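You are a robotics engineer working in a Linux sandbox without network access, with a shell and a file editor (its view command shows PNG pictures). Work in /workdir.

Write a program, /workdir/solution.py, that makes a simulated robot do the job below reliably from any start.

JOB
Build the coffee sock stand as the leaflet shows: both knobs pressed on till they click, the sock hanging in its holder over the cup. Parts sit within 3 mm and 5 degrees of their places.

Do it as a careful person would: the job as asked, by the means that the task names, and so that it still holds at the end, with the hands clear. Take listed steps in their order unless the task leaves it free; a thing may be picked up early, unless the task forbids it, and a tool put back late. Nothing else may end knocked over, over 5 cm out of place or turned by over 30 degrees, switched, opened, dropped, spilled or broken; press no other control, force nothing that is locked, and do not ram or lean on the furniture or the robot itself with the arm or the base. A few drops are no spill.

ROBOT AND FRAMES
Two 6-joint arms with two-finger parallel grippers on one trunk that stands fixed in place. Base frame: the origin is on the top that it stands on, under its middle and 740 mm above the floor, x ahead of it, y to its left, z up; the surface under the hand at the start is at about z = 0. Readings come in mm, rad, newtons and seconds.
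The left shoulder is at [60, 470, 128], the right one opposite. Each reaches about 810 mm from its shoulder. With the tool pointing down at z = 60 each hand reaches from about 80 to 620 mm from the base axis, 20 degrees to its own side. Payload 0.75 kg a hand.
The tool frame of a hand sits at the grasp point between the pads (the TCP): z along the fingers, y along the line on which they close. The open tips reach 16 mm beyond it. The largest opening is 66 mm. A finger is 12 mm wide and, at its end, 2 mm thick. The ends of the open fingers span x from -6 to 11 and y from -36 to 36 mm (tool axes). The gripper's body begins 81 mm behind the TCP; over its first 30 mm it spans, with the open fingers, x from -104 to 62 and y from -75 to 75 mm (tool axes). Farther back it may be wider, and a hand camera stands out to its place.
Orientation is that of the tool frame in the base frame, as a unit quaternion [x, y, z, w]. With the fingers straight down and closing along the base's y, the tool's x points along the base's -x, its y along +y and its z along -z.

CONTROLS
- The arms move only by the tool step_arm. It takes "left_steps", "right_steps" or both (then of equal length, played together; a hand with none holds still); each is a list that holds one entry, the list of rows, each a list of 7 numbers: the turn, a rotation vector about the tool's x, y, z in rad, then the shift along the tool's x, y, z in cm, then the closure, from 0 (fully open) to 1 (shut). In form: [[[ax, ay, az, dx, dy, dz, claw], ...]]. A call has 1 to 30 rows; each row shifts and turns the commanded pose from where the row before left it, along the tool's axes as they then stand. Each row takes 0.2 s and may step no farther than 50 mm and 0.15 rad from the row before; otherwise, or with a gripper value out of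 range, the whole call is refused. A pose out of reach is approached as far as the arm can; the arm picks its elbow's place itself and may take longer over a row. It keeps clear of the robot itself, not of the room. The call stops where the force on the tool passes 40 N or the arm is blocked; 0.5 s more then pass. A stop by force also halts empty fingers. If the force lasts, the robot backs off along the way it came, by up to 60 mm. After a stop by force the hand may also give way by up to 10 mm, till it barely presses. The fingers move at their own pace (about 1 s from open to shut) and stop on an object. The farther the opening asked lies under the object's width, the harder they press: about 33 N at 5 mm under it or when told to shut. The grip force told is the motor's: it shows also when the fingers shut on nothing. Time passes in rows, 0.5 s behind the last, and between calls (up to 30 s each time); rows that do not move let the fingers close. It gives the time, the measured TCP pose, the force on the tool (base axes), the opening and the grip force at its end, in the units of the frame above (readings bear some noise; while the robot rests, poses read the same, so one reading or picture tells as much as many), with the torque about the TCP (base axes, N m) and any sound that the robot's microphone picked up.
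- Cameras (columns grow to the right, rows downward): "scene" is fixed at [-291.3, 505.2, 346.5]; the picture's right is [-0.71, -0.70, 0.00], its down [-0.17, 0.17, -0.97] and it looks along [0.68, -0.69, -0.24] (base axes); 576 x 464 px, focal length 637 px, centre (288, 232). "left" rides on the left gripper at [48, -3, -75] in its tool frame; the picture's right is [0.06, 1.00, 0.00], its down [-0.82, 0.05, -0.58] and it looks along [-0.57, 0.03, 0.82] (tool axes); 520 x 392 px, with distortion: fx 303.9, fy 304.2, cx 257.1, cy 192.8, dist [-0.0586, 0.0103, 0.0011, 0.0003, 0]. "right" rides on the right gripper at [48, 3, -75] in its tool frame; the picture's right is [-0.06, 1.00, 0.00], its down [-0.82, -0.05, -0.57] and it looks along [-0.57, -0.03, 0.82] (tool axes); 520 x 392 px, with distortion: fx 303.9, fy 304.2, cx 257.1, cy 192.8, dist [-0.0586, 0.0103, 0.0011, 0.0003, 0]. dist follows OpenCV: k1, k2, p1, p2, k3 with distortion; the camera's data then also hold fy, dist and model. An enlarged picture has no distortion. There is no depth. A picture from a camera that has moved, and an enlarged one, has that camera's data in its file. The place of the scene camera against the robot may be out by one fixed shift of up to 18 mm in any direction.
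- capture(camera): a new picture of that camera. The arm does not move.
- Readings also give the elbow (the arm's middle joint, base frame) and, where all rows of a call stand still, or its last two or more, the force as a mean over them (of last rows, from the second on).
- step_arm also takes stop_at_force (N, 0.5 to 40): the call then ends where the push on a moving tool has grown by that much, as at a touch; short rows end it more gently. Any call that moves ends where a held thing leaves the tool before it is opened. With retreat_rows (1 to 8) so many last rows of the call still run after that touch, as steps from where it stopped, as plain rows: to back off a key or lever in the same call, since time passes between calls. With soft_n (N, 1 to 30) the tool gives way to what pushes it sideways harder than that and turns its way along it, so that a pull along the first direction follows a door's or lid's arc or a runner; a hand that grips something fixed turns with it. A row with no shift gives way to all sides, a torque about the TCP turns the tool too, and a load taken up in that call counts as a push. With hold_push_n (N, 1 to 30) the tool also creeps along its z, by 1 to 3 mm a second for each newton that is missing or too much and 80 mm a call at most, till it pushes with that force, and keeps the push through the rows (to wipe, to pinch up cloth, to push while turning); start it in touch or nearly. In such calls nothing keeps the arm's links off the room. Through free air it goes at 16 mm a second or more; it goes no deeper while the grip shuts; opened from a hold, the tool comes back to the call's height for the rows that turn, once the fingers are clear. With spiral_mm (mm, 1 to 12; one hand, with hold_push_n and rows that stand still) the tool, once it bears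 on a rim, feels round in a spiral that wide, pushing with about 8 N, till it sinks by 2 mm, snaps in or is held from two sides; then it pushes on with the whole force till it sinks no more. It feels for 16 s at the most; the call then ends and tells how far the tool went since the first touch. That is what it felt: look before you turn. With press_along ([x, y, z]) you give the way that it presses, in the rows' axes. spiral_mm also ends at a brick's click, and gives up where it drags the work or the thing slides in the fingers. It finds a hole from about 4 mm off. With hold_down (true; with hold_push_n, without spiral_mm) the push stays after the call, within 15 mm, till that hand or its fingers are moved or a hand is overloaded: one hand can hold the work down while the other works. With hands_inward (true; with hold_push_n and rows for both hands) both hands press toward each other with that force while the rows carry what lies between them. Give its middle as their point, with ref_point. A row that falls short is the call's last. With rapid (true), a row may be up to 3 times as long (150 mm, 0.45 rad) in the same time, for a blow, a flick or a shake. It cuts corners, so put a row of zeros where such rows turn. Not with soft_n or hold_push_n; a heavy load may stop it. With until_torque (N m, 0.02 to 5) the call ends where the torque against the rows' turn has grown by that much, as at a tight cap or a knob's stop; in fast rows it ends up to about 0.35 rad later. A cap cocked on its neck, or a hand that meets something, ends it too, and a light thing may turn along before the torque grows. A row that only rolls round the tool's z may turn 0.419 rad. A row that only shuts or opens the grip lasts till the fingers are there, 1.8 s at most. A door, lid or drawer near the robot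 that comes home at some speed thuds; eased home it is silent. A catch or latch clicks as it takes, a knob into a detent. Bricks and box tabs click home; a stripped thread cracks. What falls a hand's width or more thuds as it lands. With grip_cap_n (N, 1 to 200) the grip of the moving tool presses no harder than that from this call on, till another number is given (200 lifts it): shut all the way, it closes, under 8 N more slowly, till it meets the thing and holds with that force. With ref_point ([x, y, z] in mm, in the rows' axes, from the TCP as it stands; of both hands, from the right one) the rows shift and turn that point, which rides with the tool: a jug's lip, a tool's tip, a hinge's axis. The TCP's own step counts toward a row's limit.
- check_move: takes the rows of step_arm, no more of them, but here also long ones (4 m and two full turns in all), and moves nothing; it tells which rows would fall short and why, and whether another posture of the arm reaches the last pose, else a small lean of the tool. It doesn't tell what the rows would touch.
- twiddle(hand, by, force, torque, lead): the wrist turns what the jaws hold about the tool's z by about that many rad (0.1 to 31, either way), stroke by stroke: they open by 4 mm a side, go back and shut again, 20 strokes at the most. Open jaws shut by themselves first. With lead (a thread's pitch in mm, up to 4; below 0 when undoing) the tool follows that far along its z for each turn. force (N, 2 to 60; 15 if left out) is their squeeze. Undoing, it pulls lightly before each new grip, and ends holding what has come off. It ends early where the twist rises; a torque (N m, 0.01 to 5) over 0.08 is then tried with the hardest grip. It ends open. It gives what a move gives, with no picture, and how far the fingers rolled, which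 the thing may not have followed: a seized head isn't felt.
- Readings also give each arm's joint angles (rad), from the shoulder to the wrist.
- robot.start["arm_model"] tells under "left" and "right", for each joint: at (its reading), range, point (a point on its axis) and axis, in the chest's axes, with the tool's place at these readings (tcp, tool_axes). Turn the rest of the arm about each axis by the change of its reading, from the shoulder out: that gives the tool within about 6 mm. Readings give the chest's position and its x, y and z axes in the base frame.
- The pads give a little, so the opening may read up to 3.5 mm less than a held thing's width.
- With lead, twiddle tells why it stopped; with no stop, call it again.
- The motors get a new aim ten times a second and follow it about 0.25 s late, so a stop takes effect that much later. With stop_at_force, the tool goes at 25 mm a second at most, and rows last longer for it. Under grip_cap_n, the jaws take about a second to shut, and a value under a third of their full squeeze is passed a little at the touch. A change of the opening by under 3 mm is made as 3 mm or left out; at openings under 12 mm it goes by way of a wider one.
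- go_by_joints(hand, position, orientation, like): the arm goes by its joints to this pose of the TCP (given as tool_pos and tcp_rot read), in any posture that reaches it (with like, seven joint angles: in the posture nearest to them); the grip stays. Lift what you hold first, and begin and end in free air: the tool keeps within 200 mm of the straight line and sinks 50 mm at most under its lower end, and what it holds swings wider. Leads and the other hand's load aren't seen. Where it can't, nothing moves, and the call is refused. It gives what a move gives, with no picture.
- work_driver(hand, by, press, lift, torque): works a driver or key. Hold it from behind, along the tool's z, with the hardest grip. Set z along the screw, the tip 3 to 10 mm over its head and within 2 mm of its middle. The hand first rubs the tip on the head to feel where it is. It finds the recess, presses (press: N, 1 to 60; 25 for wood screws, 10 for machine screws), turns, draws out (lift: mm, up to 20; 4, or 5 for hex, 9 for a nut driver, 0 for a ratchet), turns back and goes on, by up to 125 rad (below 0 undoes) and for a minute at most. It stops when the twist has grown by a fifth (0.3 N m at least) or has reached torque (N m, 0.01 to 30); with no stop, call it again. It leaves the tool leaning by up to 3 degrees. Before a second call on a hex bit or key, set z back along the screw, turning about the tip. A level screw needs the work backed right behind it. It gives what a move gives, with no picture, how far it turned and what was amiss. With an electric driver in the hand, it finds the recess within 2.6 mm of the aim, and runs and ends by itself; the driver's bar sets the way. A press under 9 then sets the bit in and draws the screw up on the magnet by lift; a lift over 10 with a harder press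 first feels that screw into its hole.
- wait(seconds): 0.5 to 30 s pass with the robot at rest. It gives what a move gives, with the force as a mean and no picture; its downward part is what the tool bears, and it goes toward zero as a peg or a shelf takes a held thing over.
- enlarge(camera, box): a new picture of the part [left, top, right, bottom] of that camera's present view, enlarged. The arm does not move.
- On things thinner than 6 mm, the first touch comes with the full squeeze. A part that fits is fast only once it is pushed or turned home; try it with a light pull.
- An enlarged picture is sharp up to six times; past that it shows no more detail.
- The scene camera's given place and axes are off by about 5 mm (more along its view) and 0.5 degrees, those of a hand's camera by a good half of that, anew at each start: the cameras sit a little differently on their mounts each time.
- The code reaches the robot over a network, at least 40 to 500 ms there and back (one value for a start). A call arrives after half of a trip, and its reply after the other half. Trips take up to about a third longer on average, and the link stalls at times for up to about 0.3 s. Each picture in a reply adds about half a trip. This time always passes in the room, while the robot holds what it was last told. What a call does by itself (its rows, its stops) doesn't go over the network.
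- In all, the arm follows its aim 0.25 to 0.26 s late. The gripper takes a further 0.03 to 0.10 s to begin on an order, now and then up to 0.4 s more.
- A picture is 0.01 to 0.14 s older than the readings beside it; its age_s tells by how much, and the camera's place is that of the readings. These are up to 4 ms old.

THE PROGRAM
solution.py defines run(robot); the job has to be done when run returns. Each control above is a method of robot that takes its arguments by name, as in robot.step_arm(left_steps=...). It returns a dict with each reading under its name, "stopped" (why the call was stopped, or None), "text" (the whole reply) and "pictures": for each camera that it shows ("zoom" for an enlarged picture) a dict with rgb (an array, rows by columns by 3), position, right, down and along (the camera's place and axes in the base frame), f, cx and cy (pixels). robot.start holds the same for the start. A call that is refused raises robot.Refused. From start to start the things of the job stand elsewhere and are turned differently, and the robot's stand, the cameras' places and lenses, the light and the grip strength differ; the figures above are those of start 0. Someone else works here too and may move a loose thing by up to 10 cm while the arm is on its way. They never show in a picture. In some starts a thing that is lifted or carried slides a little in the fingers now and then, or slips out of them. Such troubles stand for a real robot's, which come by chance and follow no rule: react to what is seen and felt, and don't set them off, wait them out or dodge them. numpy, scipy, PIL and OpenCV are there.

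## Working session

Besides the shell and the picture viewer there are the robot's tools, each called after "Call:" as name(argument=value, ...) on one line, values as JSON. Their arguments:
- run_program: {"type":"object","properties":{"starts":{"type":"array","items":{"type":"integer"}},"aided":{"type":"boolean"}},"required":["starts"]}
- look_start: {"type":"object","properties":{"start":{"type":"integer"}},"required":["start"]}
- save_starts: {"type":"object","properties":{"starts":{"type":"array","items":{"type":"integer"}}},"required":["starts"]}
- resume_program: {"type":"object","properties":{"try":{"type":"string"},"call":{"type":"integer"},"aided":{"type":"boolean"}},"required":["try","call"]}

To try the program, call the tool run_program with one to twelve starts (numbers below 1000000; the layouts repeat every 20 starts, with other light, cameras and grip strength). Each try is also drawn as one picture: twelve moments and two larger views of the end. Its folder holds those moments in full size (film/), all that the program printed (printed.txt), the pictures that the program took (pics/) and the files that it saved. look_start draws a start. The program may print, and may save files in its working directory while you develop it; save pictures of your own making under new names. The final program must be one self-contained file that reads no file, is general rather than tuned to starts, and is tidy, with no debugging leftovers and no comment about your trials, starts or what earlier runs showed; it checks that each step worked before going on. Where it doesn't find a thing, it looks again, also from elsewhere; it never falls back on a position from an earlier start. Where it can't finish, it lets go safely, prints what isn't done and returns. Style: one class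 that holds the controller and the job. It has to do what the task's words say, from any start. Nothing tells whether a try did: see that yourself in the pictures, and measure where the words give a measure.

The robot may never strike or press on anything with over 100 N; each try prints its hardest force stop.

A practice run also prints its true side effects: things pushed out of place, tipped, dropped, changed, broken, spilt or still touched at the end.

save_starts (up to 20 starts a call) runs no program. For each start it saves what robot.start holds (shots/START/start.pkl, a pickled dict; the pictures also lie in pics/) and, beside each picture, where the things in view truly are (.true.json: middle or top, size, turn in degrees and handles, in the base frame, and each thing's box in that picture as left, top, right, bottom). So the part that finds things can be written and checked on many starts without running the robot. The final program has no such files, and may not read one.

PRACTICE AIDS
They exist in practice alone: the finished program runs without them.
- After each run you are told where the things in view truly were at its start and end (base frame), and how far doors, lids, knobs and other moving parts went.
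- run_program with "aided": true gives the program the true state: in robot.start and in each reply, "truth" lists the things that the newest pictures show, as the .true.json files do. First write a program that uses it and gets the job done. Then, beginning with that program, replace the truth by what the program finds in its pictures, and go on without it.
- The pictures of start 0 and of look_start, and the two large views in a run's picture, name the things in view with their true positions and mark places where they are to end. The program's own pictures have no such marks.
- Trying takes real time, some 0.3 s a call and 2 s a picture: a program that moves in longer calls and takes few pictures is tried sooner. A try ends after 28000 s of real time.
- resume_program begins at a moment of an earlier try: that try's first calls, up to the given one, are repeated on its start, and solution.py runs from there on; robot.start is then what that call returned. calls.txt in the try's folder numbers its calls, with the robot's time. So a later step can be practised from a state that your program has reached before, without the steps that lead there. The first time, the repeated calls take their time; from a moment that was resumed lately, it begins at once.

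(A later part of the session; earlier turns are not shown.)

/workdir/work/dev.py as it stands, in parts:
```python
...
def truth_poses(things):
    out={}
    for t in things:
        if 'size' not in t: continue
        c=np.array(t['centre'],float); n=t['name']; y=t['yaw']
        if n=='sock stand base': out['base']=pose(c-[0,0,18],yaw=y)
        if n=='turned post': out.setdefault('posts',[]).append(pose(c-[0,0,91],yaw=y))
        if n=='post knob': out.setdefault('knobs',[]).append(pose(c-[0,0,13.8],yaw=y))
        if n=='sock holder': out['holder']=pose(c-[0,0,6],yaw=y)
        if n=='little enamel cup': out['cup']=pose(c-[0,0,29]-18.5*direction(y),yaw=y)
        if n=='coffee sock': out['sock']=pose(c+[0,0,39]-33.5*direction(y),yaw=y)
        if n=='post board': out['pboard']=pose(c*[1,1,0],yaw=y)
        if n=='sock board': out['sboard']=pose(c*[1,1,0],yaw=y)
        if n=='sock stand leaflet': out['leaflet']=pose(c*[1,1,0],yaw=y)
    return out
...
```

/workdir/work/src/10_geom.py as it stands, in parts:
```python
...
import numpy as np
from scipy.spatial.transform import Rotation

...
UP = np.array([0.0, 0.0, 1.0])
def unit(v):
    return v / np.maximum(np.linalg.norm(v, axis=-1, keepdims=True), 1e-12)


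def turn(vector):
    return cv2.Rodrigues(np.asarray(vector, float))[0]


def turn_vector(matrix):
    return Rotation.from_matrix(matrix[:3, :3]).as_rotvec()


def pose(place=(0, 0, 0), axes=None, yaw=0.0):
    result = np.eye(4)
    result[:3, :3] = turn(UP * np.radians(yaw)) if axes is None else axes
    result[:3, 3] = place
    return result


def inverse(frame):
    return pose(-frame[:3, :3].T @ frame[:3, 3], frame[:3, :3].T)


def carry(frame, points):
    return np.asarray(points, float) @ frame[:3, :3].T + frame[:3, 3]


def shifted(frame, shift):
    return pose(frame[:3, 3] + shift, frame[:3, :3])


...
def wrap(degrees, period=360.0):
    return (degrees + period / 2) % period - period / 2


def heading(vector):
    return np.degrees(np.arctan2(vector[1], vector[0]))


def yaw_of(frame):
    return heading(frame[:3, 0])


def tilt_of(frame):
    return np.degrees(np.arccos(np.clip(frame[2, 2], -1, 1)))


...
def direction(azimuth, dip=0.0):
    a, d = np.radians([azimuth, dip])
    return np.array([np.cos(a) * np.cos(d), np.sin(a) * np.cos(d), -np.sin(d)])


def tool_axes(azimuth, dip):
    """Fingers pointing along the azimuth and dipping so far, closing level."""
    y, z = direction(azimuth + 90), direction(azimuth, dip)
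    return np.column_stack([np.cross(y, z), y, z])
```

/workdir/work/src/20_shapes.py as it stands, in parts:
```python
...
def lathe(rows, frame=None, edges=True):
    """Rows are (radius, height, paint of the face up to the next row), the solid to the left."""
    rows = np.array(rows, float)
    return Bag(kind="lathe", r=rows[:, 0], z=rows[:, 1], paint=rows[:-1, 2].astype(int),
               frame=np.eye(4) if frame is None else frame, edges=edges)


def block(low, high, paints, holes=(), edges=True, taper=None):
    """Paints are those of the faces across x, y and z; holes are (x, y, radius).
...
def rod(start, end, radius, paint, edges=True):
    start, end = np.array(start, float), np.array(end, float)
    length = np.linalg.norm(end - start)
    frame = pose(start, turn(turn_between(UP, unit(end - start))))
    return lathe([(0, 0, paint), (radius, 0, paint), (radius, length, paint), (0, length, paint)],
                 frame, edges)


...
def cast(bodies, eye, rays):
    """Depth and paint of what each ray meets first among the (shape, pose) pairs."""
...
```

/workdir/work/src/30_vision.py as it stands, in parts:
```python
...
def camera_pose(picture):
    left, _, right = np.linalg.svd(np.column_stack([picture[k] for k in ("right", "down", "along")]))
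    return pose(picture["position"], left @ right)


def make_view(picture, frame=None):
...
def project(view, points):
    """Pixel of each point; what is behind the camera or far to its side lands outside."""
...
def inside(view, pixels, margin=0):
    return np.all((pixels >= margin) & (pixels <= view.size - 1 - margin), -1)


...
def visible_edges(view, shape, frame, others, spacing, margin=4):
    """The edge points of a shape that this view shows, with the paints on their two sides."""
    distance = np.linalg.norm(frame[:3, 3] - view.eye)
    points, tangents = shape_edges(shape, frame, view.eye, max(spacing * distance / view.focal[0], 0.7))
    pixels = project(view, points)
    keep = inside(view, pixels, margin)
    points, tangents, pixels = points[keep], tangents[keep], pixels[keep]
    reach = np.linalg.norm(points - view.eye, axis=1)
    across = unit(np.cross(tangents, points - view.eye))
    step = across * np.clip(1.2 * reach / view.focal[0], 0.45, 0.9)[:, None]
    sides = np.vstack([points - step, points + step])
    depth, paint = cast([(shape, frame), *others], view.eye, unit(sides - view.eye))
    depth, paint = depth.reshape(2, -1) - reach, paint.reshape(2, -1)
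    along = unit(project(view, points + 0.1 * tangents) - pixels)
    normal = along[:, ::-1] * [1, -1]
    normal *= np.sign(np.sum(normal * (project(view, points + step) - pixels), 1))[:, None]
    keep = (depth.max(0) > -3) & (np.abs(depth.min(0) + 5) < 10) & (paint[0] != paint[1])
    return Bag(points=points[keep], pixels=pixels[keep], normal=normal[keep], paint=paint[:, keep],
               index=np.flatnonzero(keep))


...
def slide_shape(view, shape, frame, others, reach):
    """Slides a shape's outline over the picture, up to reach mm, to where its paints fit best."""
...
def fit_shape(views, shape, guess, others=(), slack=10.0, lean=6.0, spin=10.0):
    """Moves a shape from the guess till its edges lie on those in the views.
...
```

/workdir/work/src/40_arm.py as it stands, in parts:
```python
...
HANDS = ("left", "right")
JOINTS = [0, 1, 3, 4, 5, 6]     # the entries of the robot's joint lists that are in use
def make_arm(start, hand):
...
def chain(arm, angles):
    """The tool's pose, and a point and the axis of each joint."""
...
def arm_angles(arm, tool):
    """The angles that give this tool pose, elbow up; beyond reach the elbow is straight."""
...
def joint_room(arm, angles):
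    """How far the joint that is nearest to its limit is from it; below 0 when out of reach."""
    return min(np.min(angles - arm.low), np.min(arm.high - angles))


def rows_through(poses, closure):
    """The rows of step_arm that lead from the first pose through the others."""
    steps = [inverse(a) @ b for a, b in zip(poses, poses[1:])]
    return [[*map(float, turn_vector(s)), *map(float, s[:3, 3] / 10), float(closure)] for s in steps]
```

```bash
cd /workdir/work; python3 - <<'EOF'
s=open('src/20_shapes.py').read()
s=s.rstrip('\n')+'''


def skin(shape, gap=12.0):
    """Points spread over the surface of a shape."""
    points = []
    for part in shape:
        if part.kind == "block":
            shares = [np.linspace(0, 1, 2 + int(size // gap)) for size in np.ptp(part.corners, axis=(0, 1, 2))]
            grid = np.stack(np.meshgrid(*shares), -1).reshape(-1, 3)
            grid = grid[np.any(grid % 1 == 0, 1)]
            local = np.einsum("ni,nj,nk,ijkc->nc", *(np.column_stack([1 - g, g]) for g in grid.T), part.corners)
        else:
            along = np.cumsum([0, *np.hypot(np.diff(part.r), np.diff(part.z))])
            stops = np.linspace(0, along[-1], 2 + int(along[-1] // (gap / 2)))
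            local = np.array([(r * np.cos(a), r * np.sin(a), z)
                              for r, z in zip(np.interp(stops, along, part.r), np.interp(stops, along, part.z))
                              for a in np.linspace(0, 2 * np.pi, 1 + int(2 * np.pi * r // gap), False) + z])
        points.append(carry(part.frame, local))
    return np.vstack(points)


def distances(shape, frame, points):
    """How far each point at least is from a shape; a turned part counts as its enclosing tube."""
    nearest = np.full(len(points), np.inf)
    for part in shape:
        local = carry(inverse(frame @ part.frame), points)
        if part.kind == "block":
            away = (part.normals @ local.T - part.levels[:, None]).max(0)
        else:
            r, z = np.hypot(local[:, 0], local[:, 1]), local[:, 2]
            away = np.max([r - part.r.max(), (part.r.min() or -np.inf) - r,
                           z - part.z.max(), part.z.min() - z], 0)
        nearest = np.minimum(nearest, away)
    return nearest


'''
open('src/20_shapes.py','w').write(s)
s=open('src/30_vision.py').read()
s=s.replace('''    depth, paint = cast([(shape, frame), *others], view.eye, unit(sides - view.eye))
    depth, paint = depth.reshape(2, -1) - reach, paint.reshape(2, -1)
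''','''    rays = unit(sides - view.eye)
    depth, paint = cast([(shape, frame)], view.eye, rays)
    depth, paint = depth.reshape(2, -1) - reach, paint.reshape(2, -1)
''').replace('''(paint[0] != paint[1])
    return Bag(points=points[keep], pixels=pixels[keep], normal=normal[keep], paint=paint[:, keep],
               index=np.flatnonzero(keep))''','''(paint[0] != paint[1])
    keep[keep] = cast(others, view.eye, unit(points[keep] - view.eye))[0] > reach[keep] - 2.5
    return Bag(points=points[keep], pixels=pixels[keep], normal=normal[keep], paint=paint[:, keep])''')
open('src/30_vision.py','w').write(s)
EOF
cat > src/25_parts.py <<'EOF'
# The kit. Each part's origin is in the middle of the face that it rests on when built in.
SPAN = 75.0             # from the middle of the base or the holder to a hole
BASE_TOP = 30.0
POST_SHOULDER = 175.0
POST_TIP = 200.0
TENON = 18.0
HOLDER_THICK = 12.0
BOARD_TOP = 10.0
HANDLE_TURN = -65.0     # how the leaflet turns both handles from the line of the posts


def make_post(a=6.6, b=13.6, c=83.8, d=90.9, e=161.3, f=168.4, rc=13.15, rb=12.55, rn=9.8, rp=5.8, rt=6.8, n0=18.6, n1=28., n2=51., dr=0.3):
    return [lathe([(0, -TENON, ORANGE), (rt - 1.5, -TENON, ORANGE), (rt, -TENON + 2, ORANGE), (rt, 0, ORANGE)]),
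            lathe([(0, 0, ORANGE),
        (rc, 0, ORANGE), (rc, a - .01, BLUE), (rc + dr, a, BLUE), (rc + dr, b, BLUE), (rc, b + .01, ORANGE), (rc, n0, ORANGE), (rn, n1, ORANGE),
        (rb, n2, ORANGE), (rb, c - .01, YELLOW), (rb + dr, c, YELLOW), (rb + dr, d, YELLOW), (rb, d + .01, ORANGE), (rb, 175 - n2, ORANGE), (rn, 175 - n1, ORANGE),
        (rc, 175 - n0, ORANGE), (rc, e - .01, BLUE), (rc + dr, e, BLUE), (rc + dr, f, BLUE), (rc, f + .01, ORANGE), (rc, 175, ORANGE), (0, 175, ORANGE)]),
            lathe([(rp, 175, ORANGE), (rp, 197.5, ORANGE), (rp - 1.5, 200, ORANGE), (0, 200, ORANGE)])]


def make_base(ro=38.1, ri=30.5, ch=1.2, h=36.0, rh=7.2, span=75.0, top=30., co=0.7, L=99.5, W=59.7):
    return [block((-L, -W, 0), (L, W, top), (BROWN, SIDE, BROWN), [(-span, 0, rh), (span, 0, rh)]),
            lathe([(ro, top, YELLOW), (ro, h - co, YELLOW), (ro - co, h, YELLOW), (ri + ch, h, YELLOW), (ri, h - ch, YELLOW), (ri, top, YELLOW)]),
            *(lathe([(rh, top, DARK), (rh, 10, DARK), (0, 10, DARK)], pose((x, 0, 0))) for x in (-span, span))]


def make_holder(ro=48.0, ri=34.1, w=16.2, rh=6.9, span=75.0, L=93.3):
    return [lathe([(ri, 0, ORANGE), (ro, 0, ORANGE), (ro, 12, ORANGE), (ri, 12, ORANGE), (ri, 0, ORANGE)]),
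            block((44, -w, 0), (L, w, 12), ORANGE, [(span, 0, rh)]),
            block((-L, -w, 0), (-44, w, 12), ORANGE, [(-span, 0, rh)]),
            *(lathe([(rh, 12, ORANGE), (rh, 0, ORANGE)], pose((x, 0, 0))) for x in (-span, span))]


def make_knob(r=13.0, r1=12.6, r2=12.2, z2=22.0, r3=7.0, z3=26.0, z1=14.):
    return [lathe([(0, 0, RED), (r, 0, RED), (r, z1, RED), (r1, z1 + .1, RED), (r2, z2, RED), (r3, z3, RED), (0, 27, RED)])]


def make_cup(r=29.0, ri=26.1, rb=26.8, zb=3.0, zi=57.4, ct=0.7):
    return [lathe([(0, 0, ENAMEL), (rb, 0, ENAMEL), (r, zb, ENAMEL), (r, 58 - ct, ENAMEL), (r - ct, 58, ENAMEL), (ri + .5, 58, ENAMEL), (ri, zi, LINING),
                   (ri, 3, LINING), (0, 3, LINING)])]


def make_ear(x1=45., z1=50., x2=57., z2=45., x3=61., z3=33., x4=56., z4=21., x5=44., z5=15., z0=48., z6=13., r=5.):
    p = [(28, 0, z0), (x1, 0, z1), (x2, 0, z2), (x3, 0, z3), (x4, 0, z4), (x5, 0, z5), (28, 0, z6)]
    return [rod(a, b, r, ENAMEL) for a, b in zip(p, p[1:])]


def make_sock(ro=38.0, ri=28.0, zt=5.3, c=1.6, r0=29.5, z1=-45., r1=25.8, z2=-80., r2=13.6, r3=5., h0=54.3, h1=104.2, hz=12.3, hr=6.3):
    return [lathe([(0, -97, CLOTH), (r3, -97, CLOTH), (r2, z2, CLOTH), (r1, z1, CLOTH), (r0, 0, LINING), (ri, 0, LINING), (r1 - 2, z1, LINING), (0, -90, LINING)]),
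            lathe([(ri, 0, CLOTH), (ro - c, 0, CLOTH), (ro, c, CLOTH), (ro, zt - c, CLOTH), (ro - c, zt, CLOTH),
                   (ri + c, zt, CLOTH), (ri, zt - c, LINING), (ri, 0, LINING)]),
            rod((h0, 0, hz), (h1, 0, hz), hr, ORANGE)]


POST, BASE, HOLDER, KNOB, SOCK = make_post(), make_base(), make_holder(), make_knob(), make_sock()
CUP = make_cup() + make_ear()
SOCKET = [lathe([(13.8, -20, TAN), (13.8, 0, TAN), (0, 0, TAN)])]
CAN = [lathe([(37.5, -100, STEEL), (37.5, 0, STEEL), (35, 0, STEEL), (35, -100, STEEL)])]
POST_BOARD = [block((-100, -100, 0), (100, 100, BOARD_TOP), BOARD)]
SOCK_BOARD = [block((-110, -110, 0), (110, 110, BOARD_TOP), BOARD)]
ROOM = [block((-500, -900, -50), (1000, 900, 0), NONE), rod((0, 0, 0), (0, 0, 900), 50, NONE)]

# The gripper, in tool axes.
OPEN_WIDTH = 66.0
PALM = [block((-20, -75, -112), (20, 75, -81), GREY), block((-34, -75, -114), (34, 75, -100), GREY),
        block((-36, -18, -150), (20, 18, -114), GREY), block((20, -12, -95), (63, 12, -73), GREY),
        block((-107, -22, -150), (-36, 22, -103), GREY)]


def fingers(width):
    def span(side, inner, outer):
        return sorted([side * (width / 2 + inner), side * (width / 2 + outer)])

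    tips, roots = [], []
    for side in (-1, 1):
        (a, b), (c, d) = span(side, 7, 29), span(side, -0.5, 1)
        tips.append(block((-26.9, a, -50), (22.1, b, 16), GREY, taper=((-1.3, c), (8.7, d))))
        roots.append(block((-28, a, -81), (28, b, -50), GREY, edges=False))
    return tips + roots


EOF
cat > src/50_core.py <<'EOF'
# ---------------------------------------------------------------------------
# The controller and the job
# ---------------------------------------------------------------------------

FRICTION = np.array([2.0, 9.0, 5.0, 3.0, 3.0, 4.0]) / 1000     # half of each joint's dead band, rad
OFFSET = np.radians([0.8, 0.8, 0.8, 3.0, 1.5, 3.0])             # how far off a joint may read
WOBBLE = np.radians([0.08, 0.12, 0.12, 0.35, 0.25, 0.35])       # and how much that changes as it moves


class Trouble(Exception):
    """A step did not work."""


class StandBuilder:
    """One Kalman filter holds the errors of both arms' joints and cameras and the poses of all
    things; every look at a thing improves them all. Moves are planned on that model."""

    def __init__(self, robot):
        self.robot = robot
        self.cover = np.zeros((0, 0))
        self.things = []
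        self.room = [(ROOM, np.eye(4))]
        self.sounds = []
        self.left, self.right = self.arms = [make_arm(robot.start, hand) for hand in HANDS]
        self.note(robot.start)
        for arm in self.arms:
            picture = robot.start["pictures"][arm.name]
            read = pose(robot.start[f"{arm.name}_tool_pos"],
                        Rotation.from_quat(robot.start[f"{arm.name}_tcp_rot"]).as_matrix())
            arm.mount, arm.lens = inverse(read) @ camera_pose(picture), picture
            arm.aim, arm.side, arm.closure = arm.read.copy(), np.zeros(6), 0.0
            arm.offset, arm.wobble, arm.load = np.zeros(6), np.zeros(6), None
            arm.offset_at, arm.wobble_at = self.claim(OFFSET), self.claim(WOBBLE)
            arm.shoulder_at, arm.mount_at = self.claim([3.0] * 3), self.claim([0.005] * 3 + [2.5] * 3)

    # ----- what is known -----

    def claim(self, spreads):
        """Adds unknowns to the filter and gives their place in it."""
        size = len(self.cover)
        self.cover = block_diag(self.cover, np.diag(np.square(spreads)))
        return slice(size, len(self.cover))

    def add(self, name, shape, frame):
        thing = Bag(name=name, shape=shape, skin=skin(shape), at=self.claim([0.0] * 6))
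        self.things.append(thing)
        self.suppose(thing, frame)
        return thing

    def suppose(self, thing, frame, arm=None, slack=20.0, height=1.0, lean=0.3, spin=15.0):
        """Forgets what was seen of a thing and takes it to be about there, in that hand or at rest."""
        thing.arm, thing.pose = arm, inverse(self.tool(arm)) @ frame if arm else frame
        own = block_diag(frame[:3, :3].T, frame[:3, :3].T) * [*np.radians([lean, lean, spin]), slack, slack, height]
        self.cover[thing.at, :] = self.cover[:, thing.at] = 0
        self.cover[thing.at, thing.at] = own @ own.T

    def angles(self, arm):
        return arm.read + arm.offset + arm.wobble

    def tool(self, arm):
        return chain(arm, self.angles(arm)).tool

    def where(self, thing):
        return self.tool(thing.arm) @ thing.pose if thing.arm else thing.pose

    def slopes(self, arm, thing):
        """How each unknown turns and shifts the thing as this hand's camera sees it."""
        frame = self.where(thing)
        pivot, slopes = frame[:3, 3], np.zeros((6, len(self.cover)))
        if thing.at:
            slopes[:, thing.at] = frame_twists(frame, pivot)
        slopes[:, arm.mount_at] = -frame_twists(self.tool(arm) @ arm.mount, pivot)
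        for mover, sign in ((arm, -1), (thing.arm, 1)):
            if mover:
                joints = chain(mover, self.angles(mover))
                for at in (mover.offset_at, mover.wobble_at):
                    slopes[:, at] += sign * twists(joints.axes, joints.points, pivot)
                slopes[3:, mover.shoulder_at] += sign * np.eye(3)
        return slopes

    def learn(self, arm, thing, fit):
        """Takes a fit into the filter, unless it lies too far from what was expected."""
        frame, slopes = self.where(thing), self.slopes(arm, thing)
        sight = frame[:3, 3] - (self.tool(arm) @ arm.mount)[:3, 3]
        noise = fit.cover + block_diag(np.eye(3) * 0.002 ** 2, np.eye(3) * 0.1 ** 2 + np.outer(sight, sight) * 0.006 ** 2)
        miss = np.concatenate([turn_vector(fit.pose @ inverse(frame)), fit.pose[:3, 3] - frame[:3, 3]])
        spread = slopes @ self.cover @ slopes.T + noise
        fit.surprise, fit.off = miss @ np.linalg.solve(spread, miss), miss
        if fit.surprise > 60:
            return False
        gain = np.linalg.solve(spread, slopes @ self.cover).T
        self.cover = self.cover - gain @ spread @ gain.T
        change = gain @ miss
        for each in self.arms:
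            each.offset = each.offset + change[each.offset_at]
            each.wobble = each.wobble + change[each.wobble_at]
            each.shoulder = each.shoulder + change[each.shoulder_at]
            each.mount = nudged(each.mount, change[each.mount_at])
        for each in self.things:
            each.pose = nudged(each.pose, change[each.at])
        return True

    def shake(self, arm, amount):
        """Lets the changing part of an arm's errors fade from memory."""
        kept, at = np.exp(-amount), arm.wobble_at
        arm.wobble = arm.wobble * kept
        self.cover[at, :] *= kept
        self.cover[:, at] *= kept
        self.cover[at, at] += np.diag((1 - kept ** 2) * WOBBLE ** 2)

    def bodies(self, but=()):
        """Shape and pose of everything in the room, except these things and arms."""
        skipped = {id(each) for each in but}
        bodies = self.room + [(each.shape, self.where(each)) for each in self.things if id(each) not in skipped]
        for arm in self.arms:
            if id(arm) not in skipped:
                joints = chain(arm, self.angles(arm))
                bodies += [(PALM + fingers(arm.width), joints.tool), (links(joints), np.eye(4))]
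        return bodies

    # ----- looking -----

    def picture(self, arm, points=None):
        """A picture from the hand's camera, enlarged on these points where that gains anything."""
        if points is not None:
            whole = make_view(arm.lens, self.tool(arm) @ arm.mount)
            pixels = np.clip(project(whole, points), 0, whole.size)
            size = whole.size * max(1 / 6, *((np.ptp(pixels, axis=0) + 10) / whole.size))
            if size[0] < 0.8 * whole.size[0]:
                corner = np.clip((pixels.min(0) + pixels.max(0) - size) / 2, 0.5, whole.size - size - 0.5)
                box = [float(v) for v in (*corner, *(corner + size))]
                return self.robot.enlarge(camera=arm.name, box=box)["pictures"]["zoom"]
        return self.robot.capture(camera=arm.name)["pictures"][arm.name]

    def doubt(self, arm, thing):
        """How far the thing may lean, be turned and be shifted from where this camera expects it."""
        slopes = self.slopes(arm, thing)
        spread = 3 * np.sqrt(np.diag(slopes @ self.cover @ slopes.T))
        return Bag(lean=np.degrees(spread[:2].max()) + 1, spin=np.degrees(spread[2]) + 1, slack=spread[3:].max() + 1)

    def measure(self, arm, thing, pictures):
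        """Fits a thing in pictures that this hand has just taken; true if it is there."""
        views = [make_view(picture, self.tool(arm) @ arm.mount) for picture in pictures]
        others = self.bodies([thing] if thing.at else self.arms)
        doubt, guess = self.doubt(arm, thing), self.where(thing)
        if doubt.slack > 6:
            guess = slide_shape(views[0], thing.shape, guess, others, min(doubt.slack, 60))[1]
            guess = fit_shape(views, thing.shape, guess, others, 6, doubt.lean, doubt.spin).pose
        fit = fit_shape(views, thing.shape, guess, others, min(doubt.slack, 6), doubt.lean, doubt.spin)
        fit.views, self.fit = views, fit
        return fit.support > 0.45 and fit.count > 20 and self.learn(arm, thing, fit)

    def look(self, arm, thing):
        """Takes an enlarged picture of a thing and measures it."""
        corners = np.array(np.meshgrid(*[[-1, 1]] * 3)).reshape(3, -1).T * self.doubt(arm, thing).slack * 0.7
        points = carry(self.where(thing), thing.skin)[:, None] + corners
        return self.measure(arm, thing, [self.picture(arm, points.reshape(-1, 3))])

    def measure_fingers(self, arm, picture):
        """The fingers in a picture tell how the camera sits on the hand."""
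        own = Bag(name="fingers", shape=fingers(arm.width), pose=np.eye(4), arm=arm, at=None)
        return self.measure(arm, own, [picture])

    # ----- moving -----

    def note(self, reply):
        for arm in self.arms:
            arm.read = arm.zero + arm.sense * np.array(reply[f"{arm.name}_joint angles"])[JOINTS]
            arm.width = max(reply[f"{arm.name}_gripper_width"], 0.0)
            arm.force = np.array(reply[f"{arm.name}_contact_force"], float)
        self.reply = reply

    def send(self, arm, aims, **options):
        """Runs the arm through these aims for its joints; false if the robot stopped it."""
        for first in range(0, len(aims), 30):
            part, before = aims[first:first + 30], arm.read
            rows = rows_through([chain(arm, aim).tool for aim in (arm.aim, *part)], arm.closure)
            reply = self.robot.step_arm(**{f"{arm.name}_steps": [rows]}, **options)
            self.note(reply)
            self.shake(arm, 0.05 + 2 * np.linalg.norm(arm.read - before))
            arm.aim = part[-1]
            if reply["stopped"]:
                arm.aim, arm.side = arm.read.copy(), np.zeros(6)
                return False
        return True

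    def steer(self, arm, path, **options):
        """Follows a path of true joint angles, each joint's aim leading by its friction."""
        aims, aim, last = [], arm.aim, self.angles(arm)
        for angles in path:
            side = np.clip(arm.side + (angles - last) / 0.0015, -1, 1)
            aim = aim + angles - last + FRICTION * (side - arm.side)
            aims.append(aim)
            last, arm.side = angles, side
        return self.send(arm, aims + aims[-1:], **options)

    def glide(self, arm, goal, pace=15.0, **options):
        """Moves the tool on a straight line, by about pace mm a row."""
        path = [arm_angles(arm, frame) for frame in line(self.tool(arm), goal, pace)]
        if min(joint_room(arm, angles) for angles in path) < -0.09:
            raise Trouble(f"the {arm.name} hand does not reach there")
        return self.steer(arm, path, **options)

    def settle(self, arm, goal, within=1.0, point=(0, 0, 0), pace=15.0):
        """Glides to a pose and corrects till that point of the tool is so near its place."""
        for _ in range(8):
            if not self.glide(arm, goal, pace):
                return False
            miss = carry(goal, point) - carry(self.tool(arm), point)
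            if np.linalg.norm(miss * [1, 1, 0.6]) < within:
                break
        return True

    def relax(self, arm):
        """Takes back whatever push the arm has built up."""
        lead = np.clip(arm.aim - arm.read, -FRICTION, FRICTION)
        arm.side = lead / FRICTION
        self.send(arm, list(np.linspace(arm.aim, arm.read + lead, 4)[1:]))

    def set_width(self, arm, width, **options):
        arm.closure = float(np.clip(1 - width / OPEN_WIDTH, 0, 1))
        self.send(arm, [arm.aim] * 7, **options)

    def clearance(self, arm, path, width=None, load=None, but=()):
        """The least gap between the arm, with a load (thing, pose in the hand), and all else."""
        points = skin(PALM + fingers(arm.width if width is None else width))
        margins = np.clip(0.1 * (5 - points[:, 2]), 0, 8)
        if load:
            points = np.vstack([points, carry(load[1], load[0].skin)])
            margins, but = np.concatenate([margins, np.zeros(len(load[0].skin))]), [*but, load[0]]
        swept = []
        for angles in path:
            joints = chain(arm, angles)
            swept += [carry(joints.tool, points), link_middles(joints)]
        swept, margins = np.vstack(swept), np.tile(np.concatenate([margins, LINK_RADII]), len(path))
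        return min(np.min(distances(shape, frame, swept) - margins) for shape, frame in self.bodies([arm, *but]))

    def travel(self, arm, goal):
        """Takes the tool to a pose by a way that keeps clear of everything."""
        load = (arm.load, arm.load.pose) if arm.load else None
        start, end = self.angles(arm), arm_angles(arm, goal)
        needed = min(20.0, self.clearance(arm, [start, end], load=load) - 1)
        for share in (1.0, 0.5):
            for stops in ways(arm, start, end):
                if self.clearance(arm, sweep(arm, stops, 20.0), load=load) >= min(needed, share * needed):
                    if not self.steer(arm, sweep(arm, stops, 25.0, eased=True)):
                        raise Trouble(f"the {arm.name} arm met something on its way")
                    return
        raise Trouble(f"the {arm.name} arm finds no free way")

    def take_view(self, arm, spot, points=None, but=(), distance=230.0, dip=50.0, azimuth=None):
        """Brings the hand's camera to where it sees the spot and these points about so."""
        points = np.array([spot]) if points is None else points
        ahead = heading(spot - arm.shoulder) if azimuth is None else azimuth
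        others, best = self.bodies([arm, *but]), (np.inf, None)
        choices = [(abs(aside) / 60 + abs(steeper) / 20 + 2 * np.log(farther), aside, steeper, farther)
                   for aside in range(-120, 121, 15) for steeper in (0, -10, 10, -20, 20) for farther in (1, 1.2, 1.5)]
        for cost, aside, steeper, farther in sorted(choices):
            if cost >= best[0]:
                break
            axes = tool_axes(ahead + aside, dip + steeper + 27)
            eye = spot - distance * farther * direction(ahead + aside, dip + steeper)
            tool = pose(eye - axes @ arm.mount[:3, 3], axes)
            angles = arm_angles(arm, tool)
            if joint_room(arm, angles) < 0.05:
                continue
            depth = cast([*others, (fingers(arm.width), tool)], eye, unit(points - eye))[0]
            cost += 5 * np.mean(depth < np.linalg.norm(points - eye, axis=1) - 3)
            if cost < best[0] and self.clearance(arm, [angles]) > 20:
                best = cost, tool
        if best[1] is None:
            raise Trouble(f"the {arm.name} hand finds no place to look from")
        self.travel(arm, best[1])

EOF
cat >> src/40_arm.py <<'EOF'
def twists(axes, points, pivot):
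    """Turn and shift at the pivot for a unit turn about each axis through its point."""
    return np.vstack([axes.T, np.cross(axes, pivot - points).T])


def frame_twists(frame, pivot):
    axes = frame[:3, :3]
    return np.hstack([twists(axes.T, frame[:3, 3], pivot), np.vstack([np.zeros((3, 3)), axes])])


def nudged(frame, change):
    return frame @ pose(change[3:], turn(change[:3]))


LINK_RADII = np.repeat([50.0, 42.0, 38.0], [6, 12, 3])


def link_middles(joints):
    shoulder, elbow, wrist = joints.points[[1, 2, 4]]
    return np.vstack([np.linspace(shoulder, elbow, 6), np.linspace(elbow, wrist, 12),
                      np.linspace(wrist, wrist + 50 * joints.tool[:3, 2], 3)])


def links(joints):
    shoulder, elbow, wrist = joints.points[[1, 2, 4]]
    return [rod(shoulder, elbow, 45, GREY), rod(elbow, wrist + 25 * unit(wrist - elbow), 35, GREY),
            rod(wrist - 25 * joints.tool[:3, 2], wrist + 55 * joints.tool[:3, 2], 32, GREY)]


def shares(length, eased):
    """The shares of a way after each of its rows."""
    even = np.linspace(0, 1, 1 + max(1, int(np.ceil(length))))[1:]
    return (1 - np.cos(np.pi * even)) / 2 if eased else even


def line(start, goal, pace):
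    shift, spin = goal[:3, 3] - start[:3, 3], turn_vector(goal @ inverse(start))
    length = max(np.linalg.norm(shift), 300 * np.linalg.norm(spin)) / pace
    return [pose(start[:3, 3] + s * shift, turn(s * spin) @ start[:3, :3]) for s in shares(length, True)]


def sweep(arm, stops, pace, eased=False):
    """Joint angles along straight lines between the stops, about pace mm apart at the tool."""
    path = []
    for a, b in zip(stops, stops[1:]):
        tools = [chain(arm, angles).tool for angles in np.linspace(a, b, 6)]
        steps = [inverse(p) @ q for p, q in zip(tools, tools[1:])]
        longest = max(max(np.linalg.norm(s[:3, 3]), 310 * np.linalg.norm(turn_vector(s))) for s in steps)
        path += [a + s * (b - a) for s in shares(5 * longest / pace, eased)]
    return path


def ways(arm, start, end):
    """Ways between two postures, the short ones first: straight, raised, drawn in, and at random."""
    yield [start, end]
    detours = []
    for rise in (30, 60, 100, 160):
        for back in (0, 50, 120):
            stops = []
            for angles in (start, (start + end) / 2, end):
                tool = chain(arm, angles).tool
                shift = rise * UP - back * direction(np.degrees(angles[0]))
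                stops.append(arm_angles(arm, shifted(tool, shift)))
            detours += [[stops[1]], [stops[0]], [stops[2]], [stops[0], stops[2]]]
    random = np.random.default_rng(0)
    detours += [[start + random.random() * (end - start) + random.normal(0, [0.25, 0.3, 0.3, 0.2, 0.3, 0.4])]
                for _ in range(60)]
    for stops in detours:
        if min(joint_room(arm, angles) for angles in stops) > 0:
            yield [start, *stops, end]


EOF
sed -i 's/^from scipy.spatial.transform import Rotation/from scipy.linalg import block_diag\nfrom scipy.spatial.transform import Rotation/' src/10_geom.py
cat > harness.py <<'EOF'

# ======================= development harness =======================
import pickle, time, traceback, json
np.set_printoptions(precision=1,suppress=True,linewidth=220)
LOG=open('log.txt','w',buffering=1)
def P(*a): print(*a,file=LOG)
def truth_poses(things):
    out={}
    for t in things or []:
        if 'size' not in t: continue
        c=np.array(t['centre'],float); n=t['name']; y=t['yaw']
        if n=='sock stand base': out['base']=pose(c-[0,0,18],yaw=y)
        if n=='turned post': out.setdefault('posts',[]).append(pose(c-[0,0,91],yaw=y))
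        if n=='post knob': out.setdefault('knobs',[]).append(pose(c-[0,0,13.8],yaw=y))
        if n=='sock holder': out['holder']=pose(c-[0,0,6],yaw=y)
        if n=='little enamel cup': out['cup']=pose(c-[0,0,29]-18.5*direction(y),yaw=y)
        if n=='coffee sock': out['sock']=pose(c+[0,0,39]-33.5*direction(y),yaw=y)
        if n=='post board': out['pboard']=pose(c*[1,1,0],yaw=y)
        if n=='sock board': out['sboard']=pose(c*[1,1,0],yaw=y)
    return out
def fmt(T): return '(%.1f %.1f %.1f) yaw %.1f tilt %.1f'%(*T[:3,3],yaw_of(T),tilt_of(T))
class Spy:
    def __init__(s,robot): s.r=robot; s.start=robot.start; s.n=0; s.truth=robot.start.get('truth')
    def __getattr__(s,name):
        def call(**kw):
            r=getattr(s.r,name)(**kw); s.n+=1
            if r.get('truth'): s.truth=r['truth']
            return r
        return call
class Dev(StandBuilder):
    keep=True
    def __init__(s,robot): s.kept=[]; super().__init__(Spy(robot))
    def measure(s,arm,thing,pictures,*a,**k):
        t=time.time(); before=s.where(thing); d=s.doubt(arm,thing); ok=super().measure(arm,thing,pictures,*a,**k); f=s.fit
        tr=[ (x['centre'],x['yaw'],x['tilt']) for x in s.robot.truth or [] if thing.name.split()[0] in x['name'] and 'size' in x and 'board' not in x['name'] and np.linalg.norm(np.array(x['centre'][:2])-s.where(thing)[:2,3])<45 and (thing.name.split()[0]!='post' or 'knob' not in x['name']) and (thing.name!='sock' or 'coffee' in x['name'])]
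        off=getattr(f,'off',np.zeros(6))
        P('#%d MEAS %s %s %s sup %.2f n %d slack %.1f sur %.0f off'%(s.robot.n,arm.name,thing.name,'ok' if ok else 'FAIL',f.support,f.count,d.slack,getattr(f,'surprise',-1)),np.degrees(off[:3]),off[3:],'->',fmt(s.where(thing)),tr or '','%.1fs'%(time.time()-t))
        ims=[]
        for v in f.views:
            im=np.ascontiguousarray(v.rgb[:,:,::-1].clip(0,255).astype('uint8')); i=0
            for v2,e,*_ in getattr(f,'found',[]):
                n=len(e.pixels)
                if v2 is v:
                    for p,g in zip(e.pixels,f.good[i:i+n]): cv2.circle(im,tuple((p*16).astype(int)),10,(0,255,0) if g else (255,0,255),-1,cv2.LINE_AA,4)
                i+=n
            ims.append(im)
        cv2.imwrite('m%03d_%s_%s.jpg'%(s.robot.n,arm.name[0],thing.name.replace(' ','')),np.hstack(ims))
        if s.keep: s.kept.append(dict(n=s.robot.n,arm=arm.name,name=thing.name,pics=pictures,cam=f.views[0].frame,before=before,fit=f.pose,after=s.where(thing),ok=ok,support=f.support,tool={a.name:s.tool(a) for a in s.arms},width={a.name:a.width for a in s.arms},held=bool(thing.arm)))
        return ok
    def send(s,arm,aims,**o):
        ok=super().send(arm,aims,**o); r=s.reply
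        extra=[(k,v) for k,v in r.items() if 'sound' in k or 'heard' in k]
        P('  #%d t%.0f %s %d rows'%(s.robot.n,r['time_s'],arm.name[0],len(aims)),s.tool(arm)[:3,3],'lag',((arm.aim-arm.read)*1000).round().astype(int),'F',arm.force,'w',arm.width,r[arm.name+'_gripper_force'],extra or '',o or '','' if ok else 'STOP '+str(r['stopped']))
        return ok
    def state(s):
        for a in s.arms: P(a.name,'offset',np.degrees(a.offset),'wob',np.degrees(a.wobble),'sh',a.shoulder,'mount',a.mount[:3,3])
        for t in s.things: P('   ',t.name,fmt(s.where(t)))
    def finish(s):
        s.state()
        if s.keep: pickle.dump(s.kept,open('kept.pkl','wb'))
EOF
cat > x_base.py <<'EOF'
def seed(s):
    T=truth_poses(s.robot.start['truth'])
    s.base=s.add('base',BASE,T['base']); s.posts=[s.add('post',POST,p) for p in T['posts']]; s.knobs=[s.add('knob',KNOB,p) for p in T['knobs']]
    s.cup=s.add('cup',CUP,T['cup']); s.holder=s.add('holder',HOLDER,T['holder']); s.sock=s.add('sock',SOCK,T['sock'])
    s.boards=[T['pboard'],T['sboard']]
    s.room+=[(POST_BOARD,T['pboard']),(SOCK_BOARD,T['sboard']),(CAN,T['sock'])]+[(SOCKET,p) for p in T['posts']]
    for t in s.things: s.suppose(t,t.pose,slack=8,spin=5)
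    for a in s.arms:
        s.measure_fingers(a,s.robot.start['pictures'][a.name])
    for a in s.arms:
        s.send(a,[arm_angles(a,x) for x in line(s.tool(a),shifted(s.tool(a),UP*40-direction(np.degrees(a.read[0]))*50),15)])
        s.travel(a,pose(a.shoulder*[1,1,0]+direction(-np.sign(a.shoulder[1])*45)*230+UP*320,tool_axes(-np.sign(a.shoulder[1])*45,80))); a.rest=s.tool(a)
    for a in s.arms:
        for daz in (-35,35):
            s.take_view(a,s.base.pose[:3,3]+UP*30,but=[s.base],distance=270,dip=55,azimuth=heading(s.base.pose[:3,3]-a.shoulder)+daz)
            p=s.picture(a); s.measure_fingers(a,p); s.look(a,s.base)
            for t in s.things[1:]:
                if inside(make_view(p,s.tool(a)@a.mount),project(make_view(p,s.tool(a)@a.mount),s.where(t)[:3,3])): s.look(a,t)
        s.travel(a,a.rest)
    s.state()
def move_base(s):
    b=s.base.pose; goal_y=(s.boards[0][1,3]-100+s.boards[1][1,3]+110)/2
    a=s.left if b[1,3]>0 else s.right
    dyaw=wrap(-yaw_of(b),180); az=heading(b[:3,3]-a.shoulder)
    grip=pose(b[:3,3]+UP*(BASE_TOP+17.5),tool_axes(az-dyaw/2,88))
    s.set_width(a,45); s.travel(a,shifted(grip,UP*60)); s.look(a,s.base); b=s.base.pose
    grip[:3,3]=b[:3,3]+UP*(BASE_TOP+17.0)
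    s.settle(a,grip,1.0); s.set_width(a,66); P(s.reply['text'])
    s.suppose(s.base,b,a,slack=2,spin=2); s.look(a,s.base)
    for goal in (pose((240,goal_y,0),b[:3,:3]),pose((240,goal_y,0),yaw=yaw_of(b)+dyaw)):
        s.settle(a,goal@inverse(b)@grip,3,pace=10); s.look(a,s.base)
    s.relax(a); s.suppose(s.base,pose(s.where(s.base)[:3,3]*[1,1,0],yaw=yaw_of(s.where(s.base))),slack=5,spin=5)
    s.set_width(a,45); s.glide(a,shifted(s.tool(a),UP*70)); s.look(a,s.base); s.set_width(a,66); s.travel(a,a.rest)
def run(robot):
    s=Dev(robot)
    try: seed(s); move_base(s)
    except Exception: P(traceback.format_exc()); print(traceback.format_exc())
    s.finish()
EOF
cat src/*.py harness.py x_base.py > ../solution.py; python3 -c "
import py_compile; py_compile.compile('../solution.py')"
```

```text
(no output)
```

Call:
run_program(starts=[0], aided=true)

```text
start 0: the program ran to its end; ended at 90 s after 50 calls; force stops 0; side effects: none; picture: runs/010_start0/film.png
truly, at the start (base frame, mm): sock stand base middle [334.0, -108.0, 18.0], turned -91.0 degrees; turned post middle [350.0, 195.0, 121.0], turned -90.0 degrees; turned post middle [350.0, 120.0, 121.0], turned -90.0 degrees; sock holder middle [236.0, -350.0, 26.0], turned -86.0 degrees; coffee sock middle [350.0, -330.0, 71.0], turned -86.0 degrees; little enamel cup middle [276.0, 79.0, 39.0], turned -95.0 degrees; post knob middle [225.0, 205.0, 24.0], turned -90.0 degrees; post knob middle [283.0, 205.0, 24.0], turned -90.0 degrees; post board middle [290.0, 140.0, 15.0], turned -90.0 degrees; sock board middle [291.0, -346.0, 55.0], turned -86.0 degrees; sock stand leaflet middle [576.0, -15.0, 133.0], turned -85.0 degrees
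truly, at the end (base frame, mm): sock stand base middle [231.0, -83.0, 18.0], turned -99.0 degrees; turned post middle [350.0, 195.0, 121.0], turned -90.0 degrees; turned post middle [350.0, 120.0, 121.0], turned -90.0 degrees; sock holder middle [236.0, -350.0, 26.0], turned -86.0 degrees; coffee sock middle [350.0, -330.0, 71.0], turned -86.0 degrees; little enamel cup middle [276.0, 79.0, 39.0], turned -95.0 degrees; post knob middle [225.0, 205.0, 24.0], turned -90.0 degrees; post knob middle [283.0, 205.0, 24.0], turned -90.0 degrees; sock board middle [291.0, -346.0, 55.0], turned -86.0 degrees; post board middle [290.0, 140.0, 15.0], turned -90.0 degrees
```

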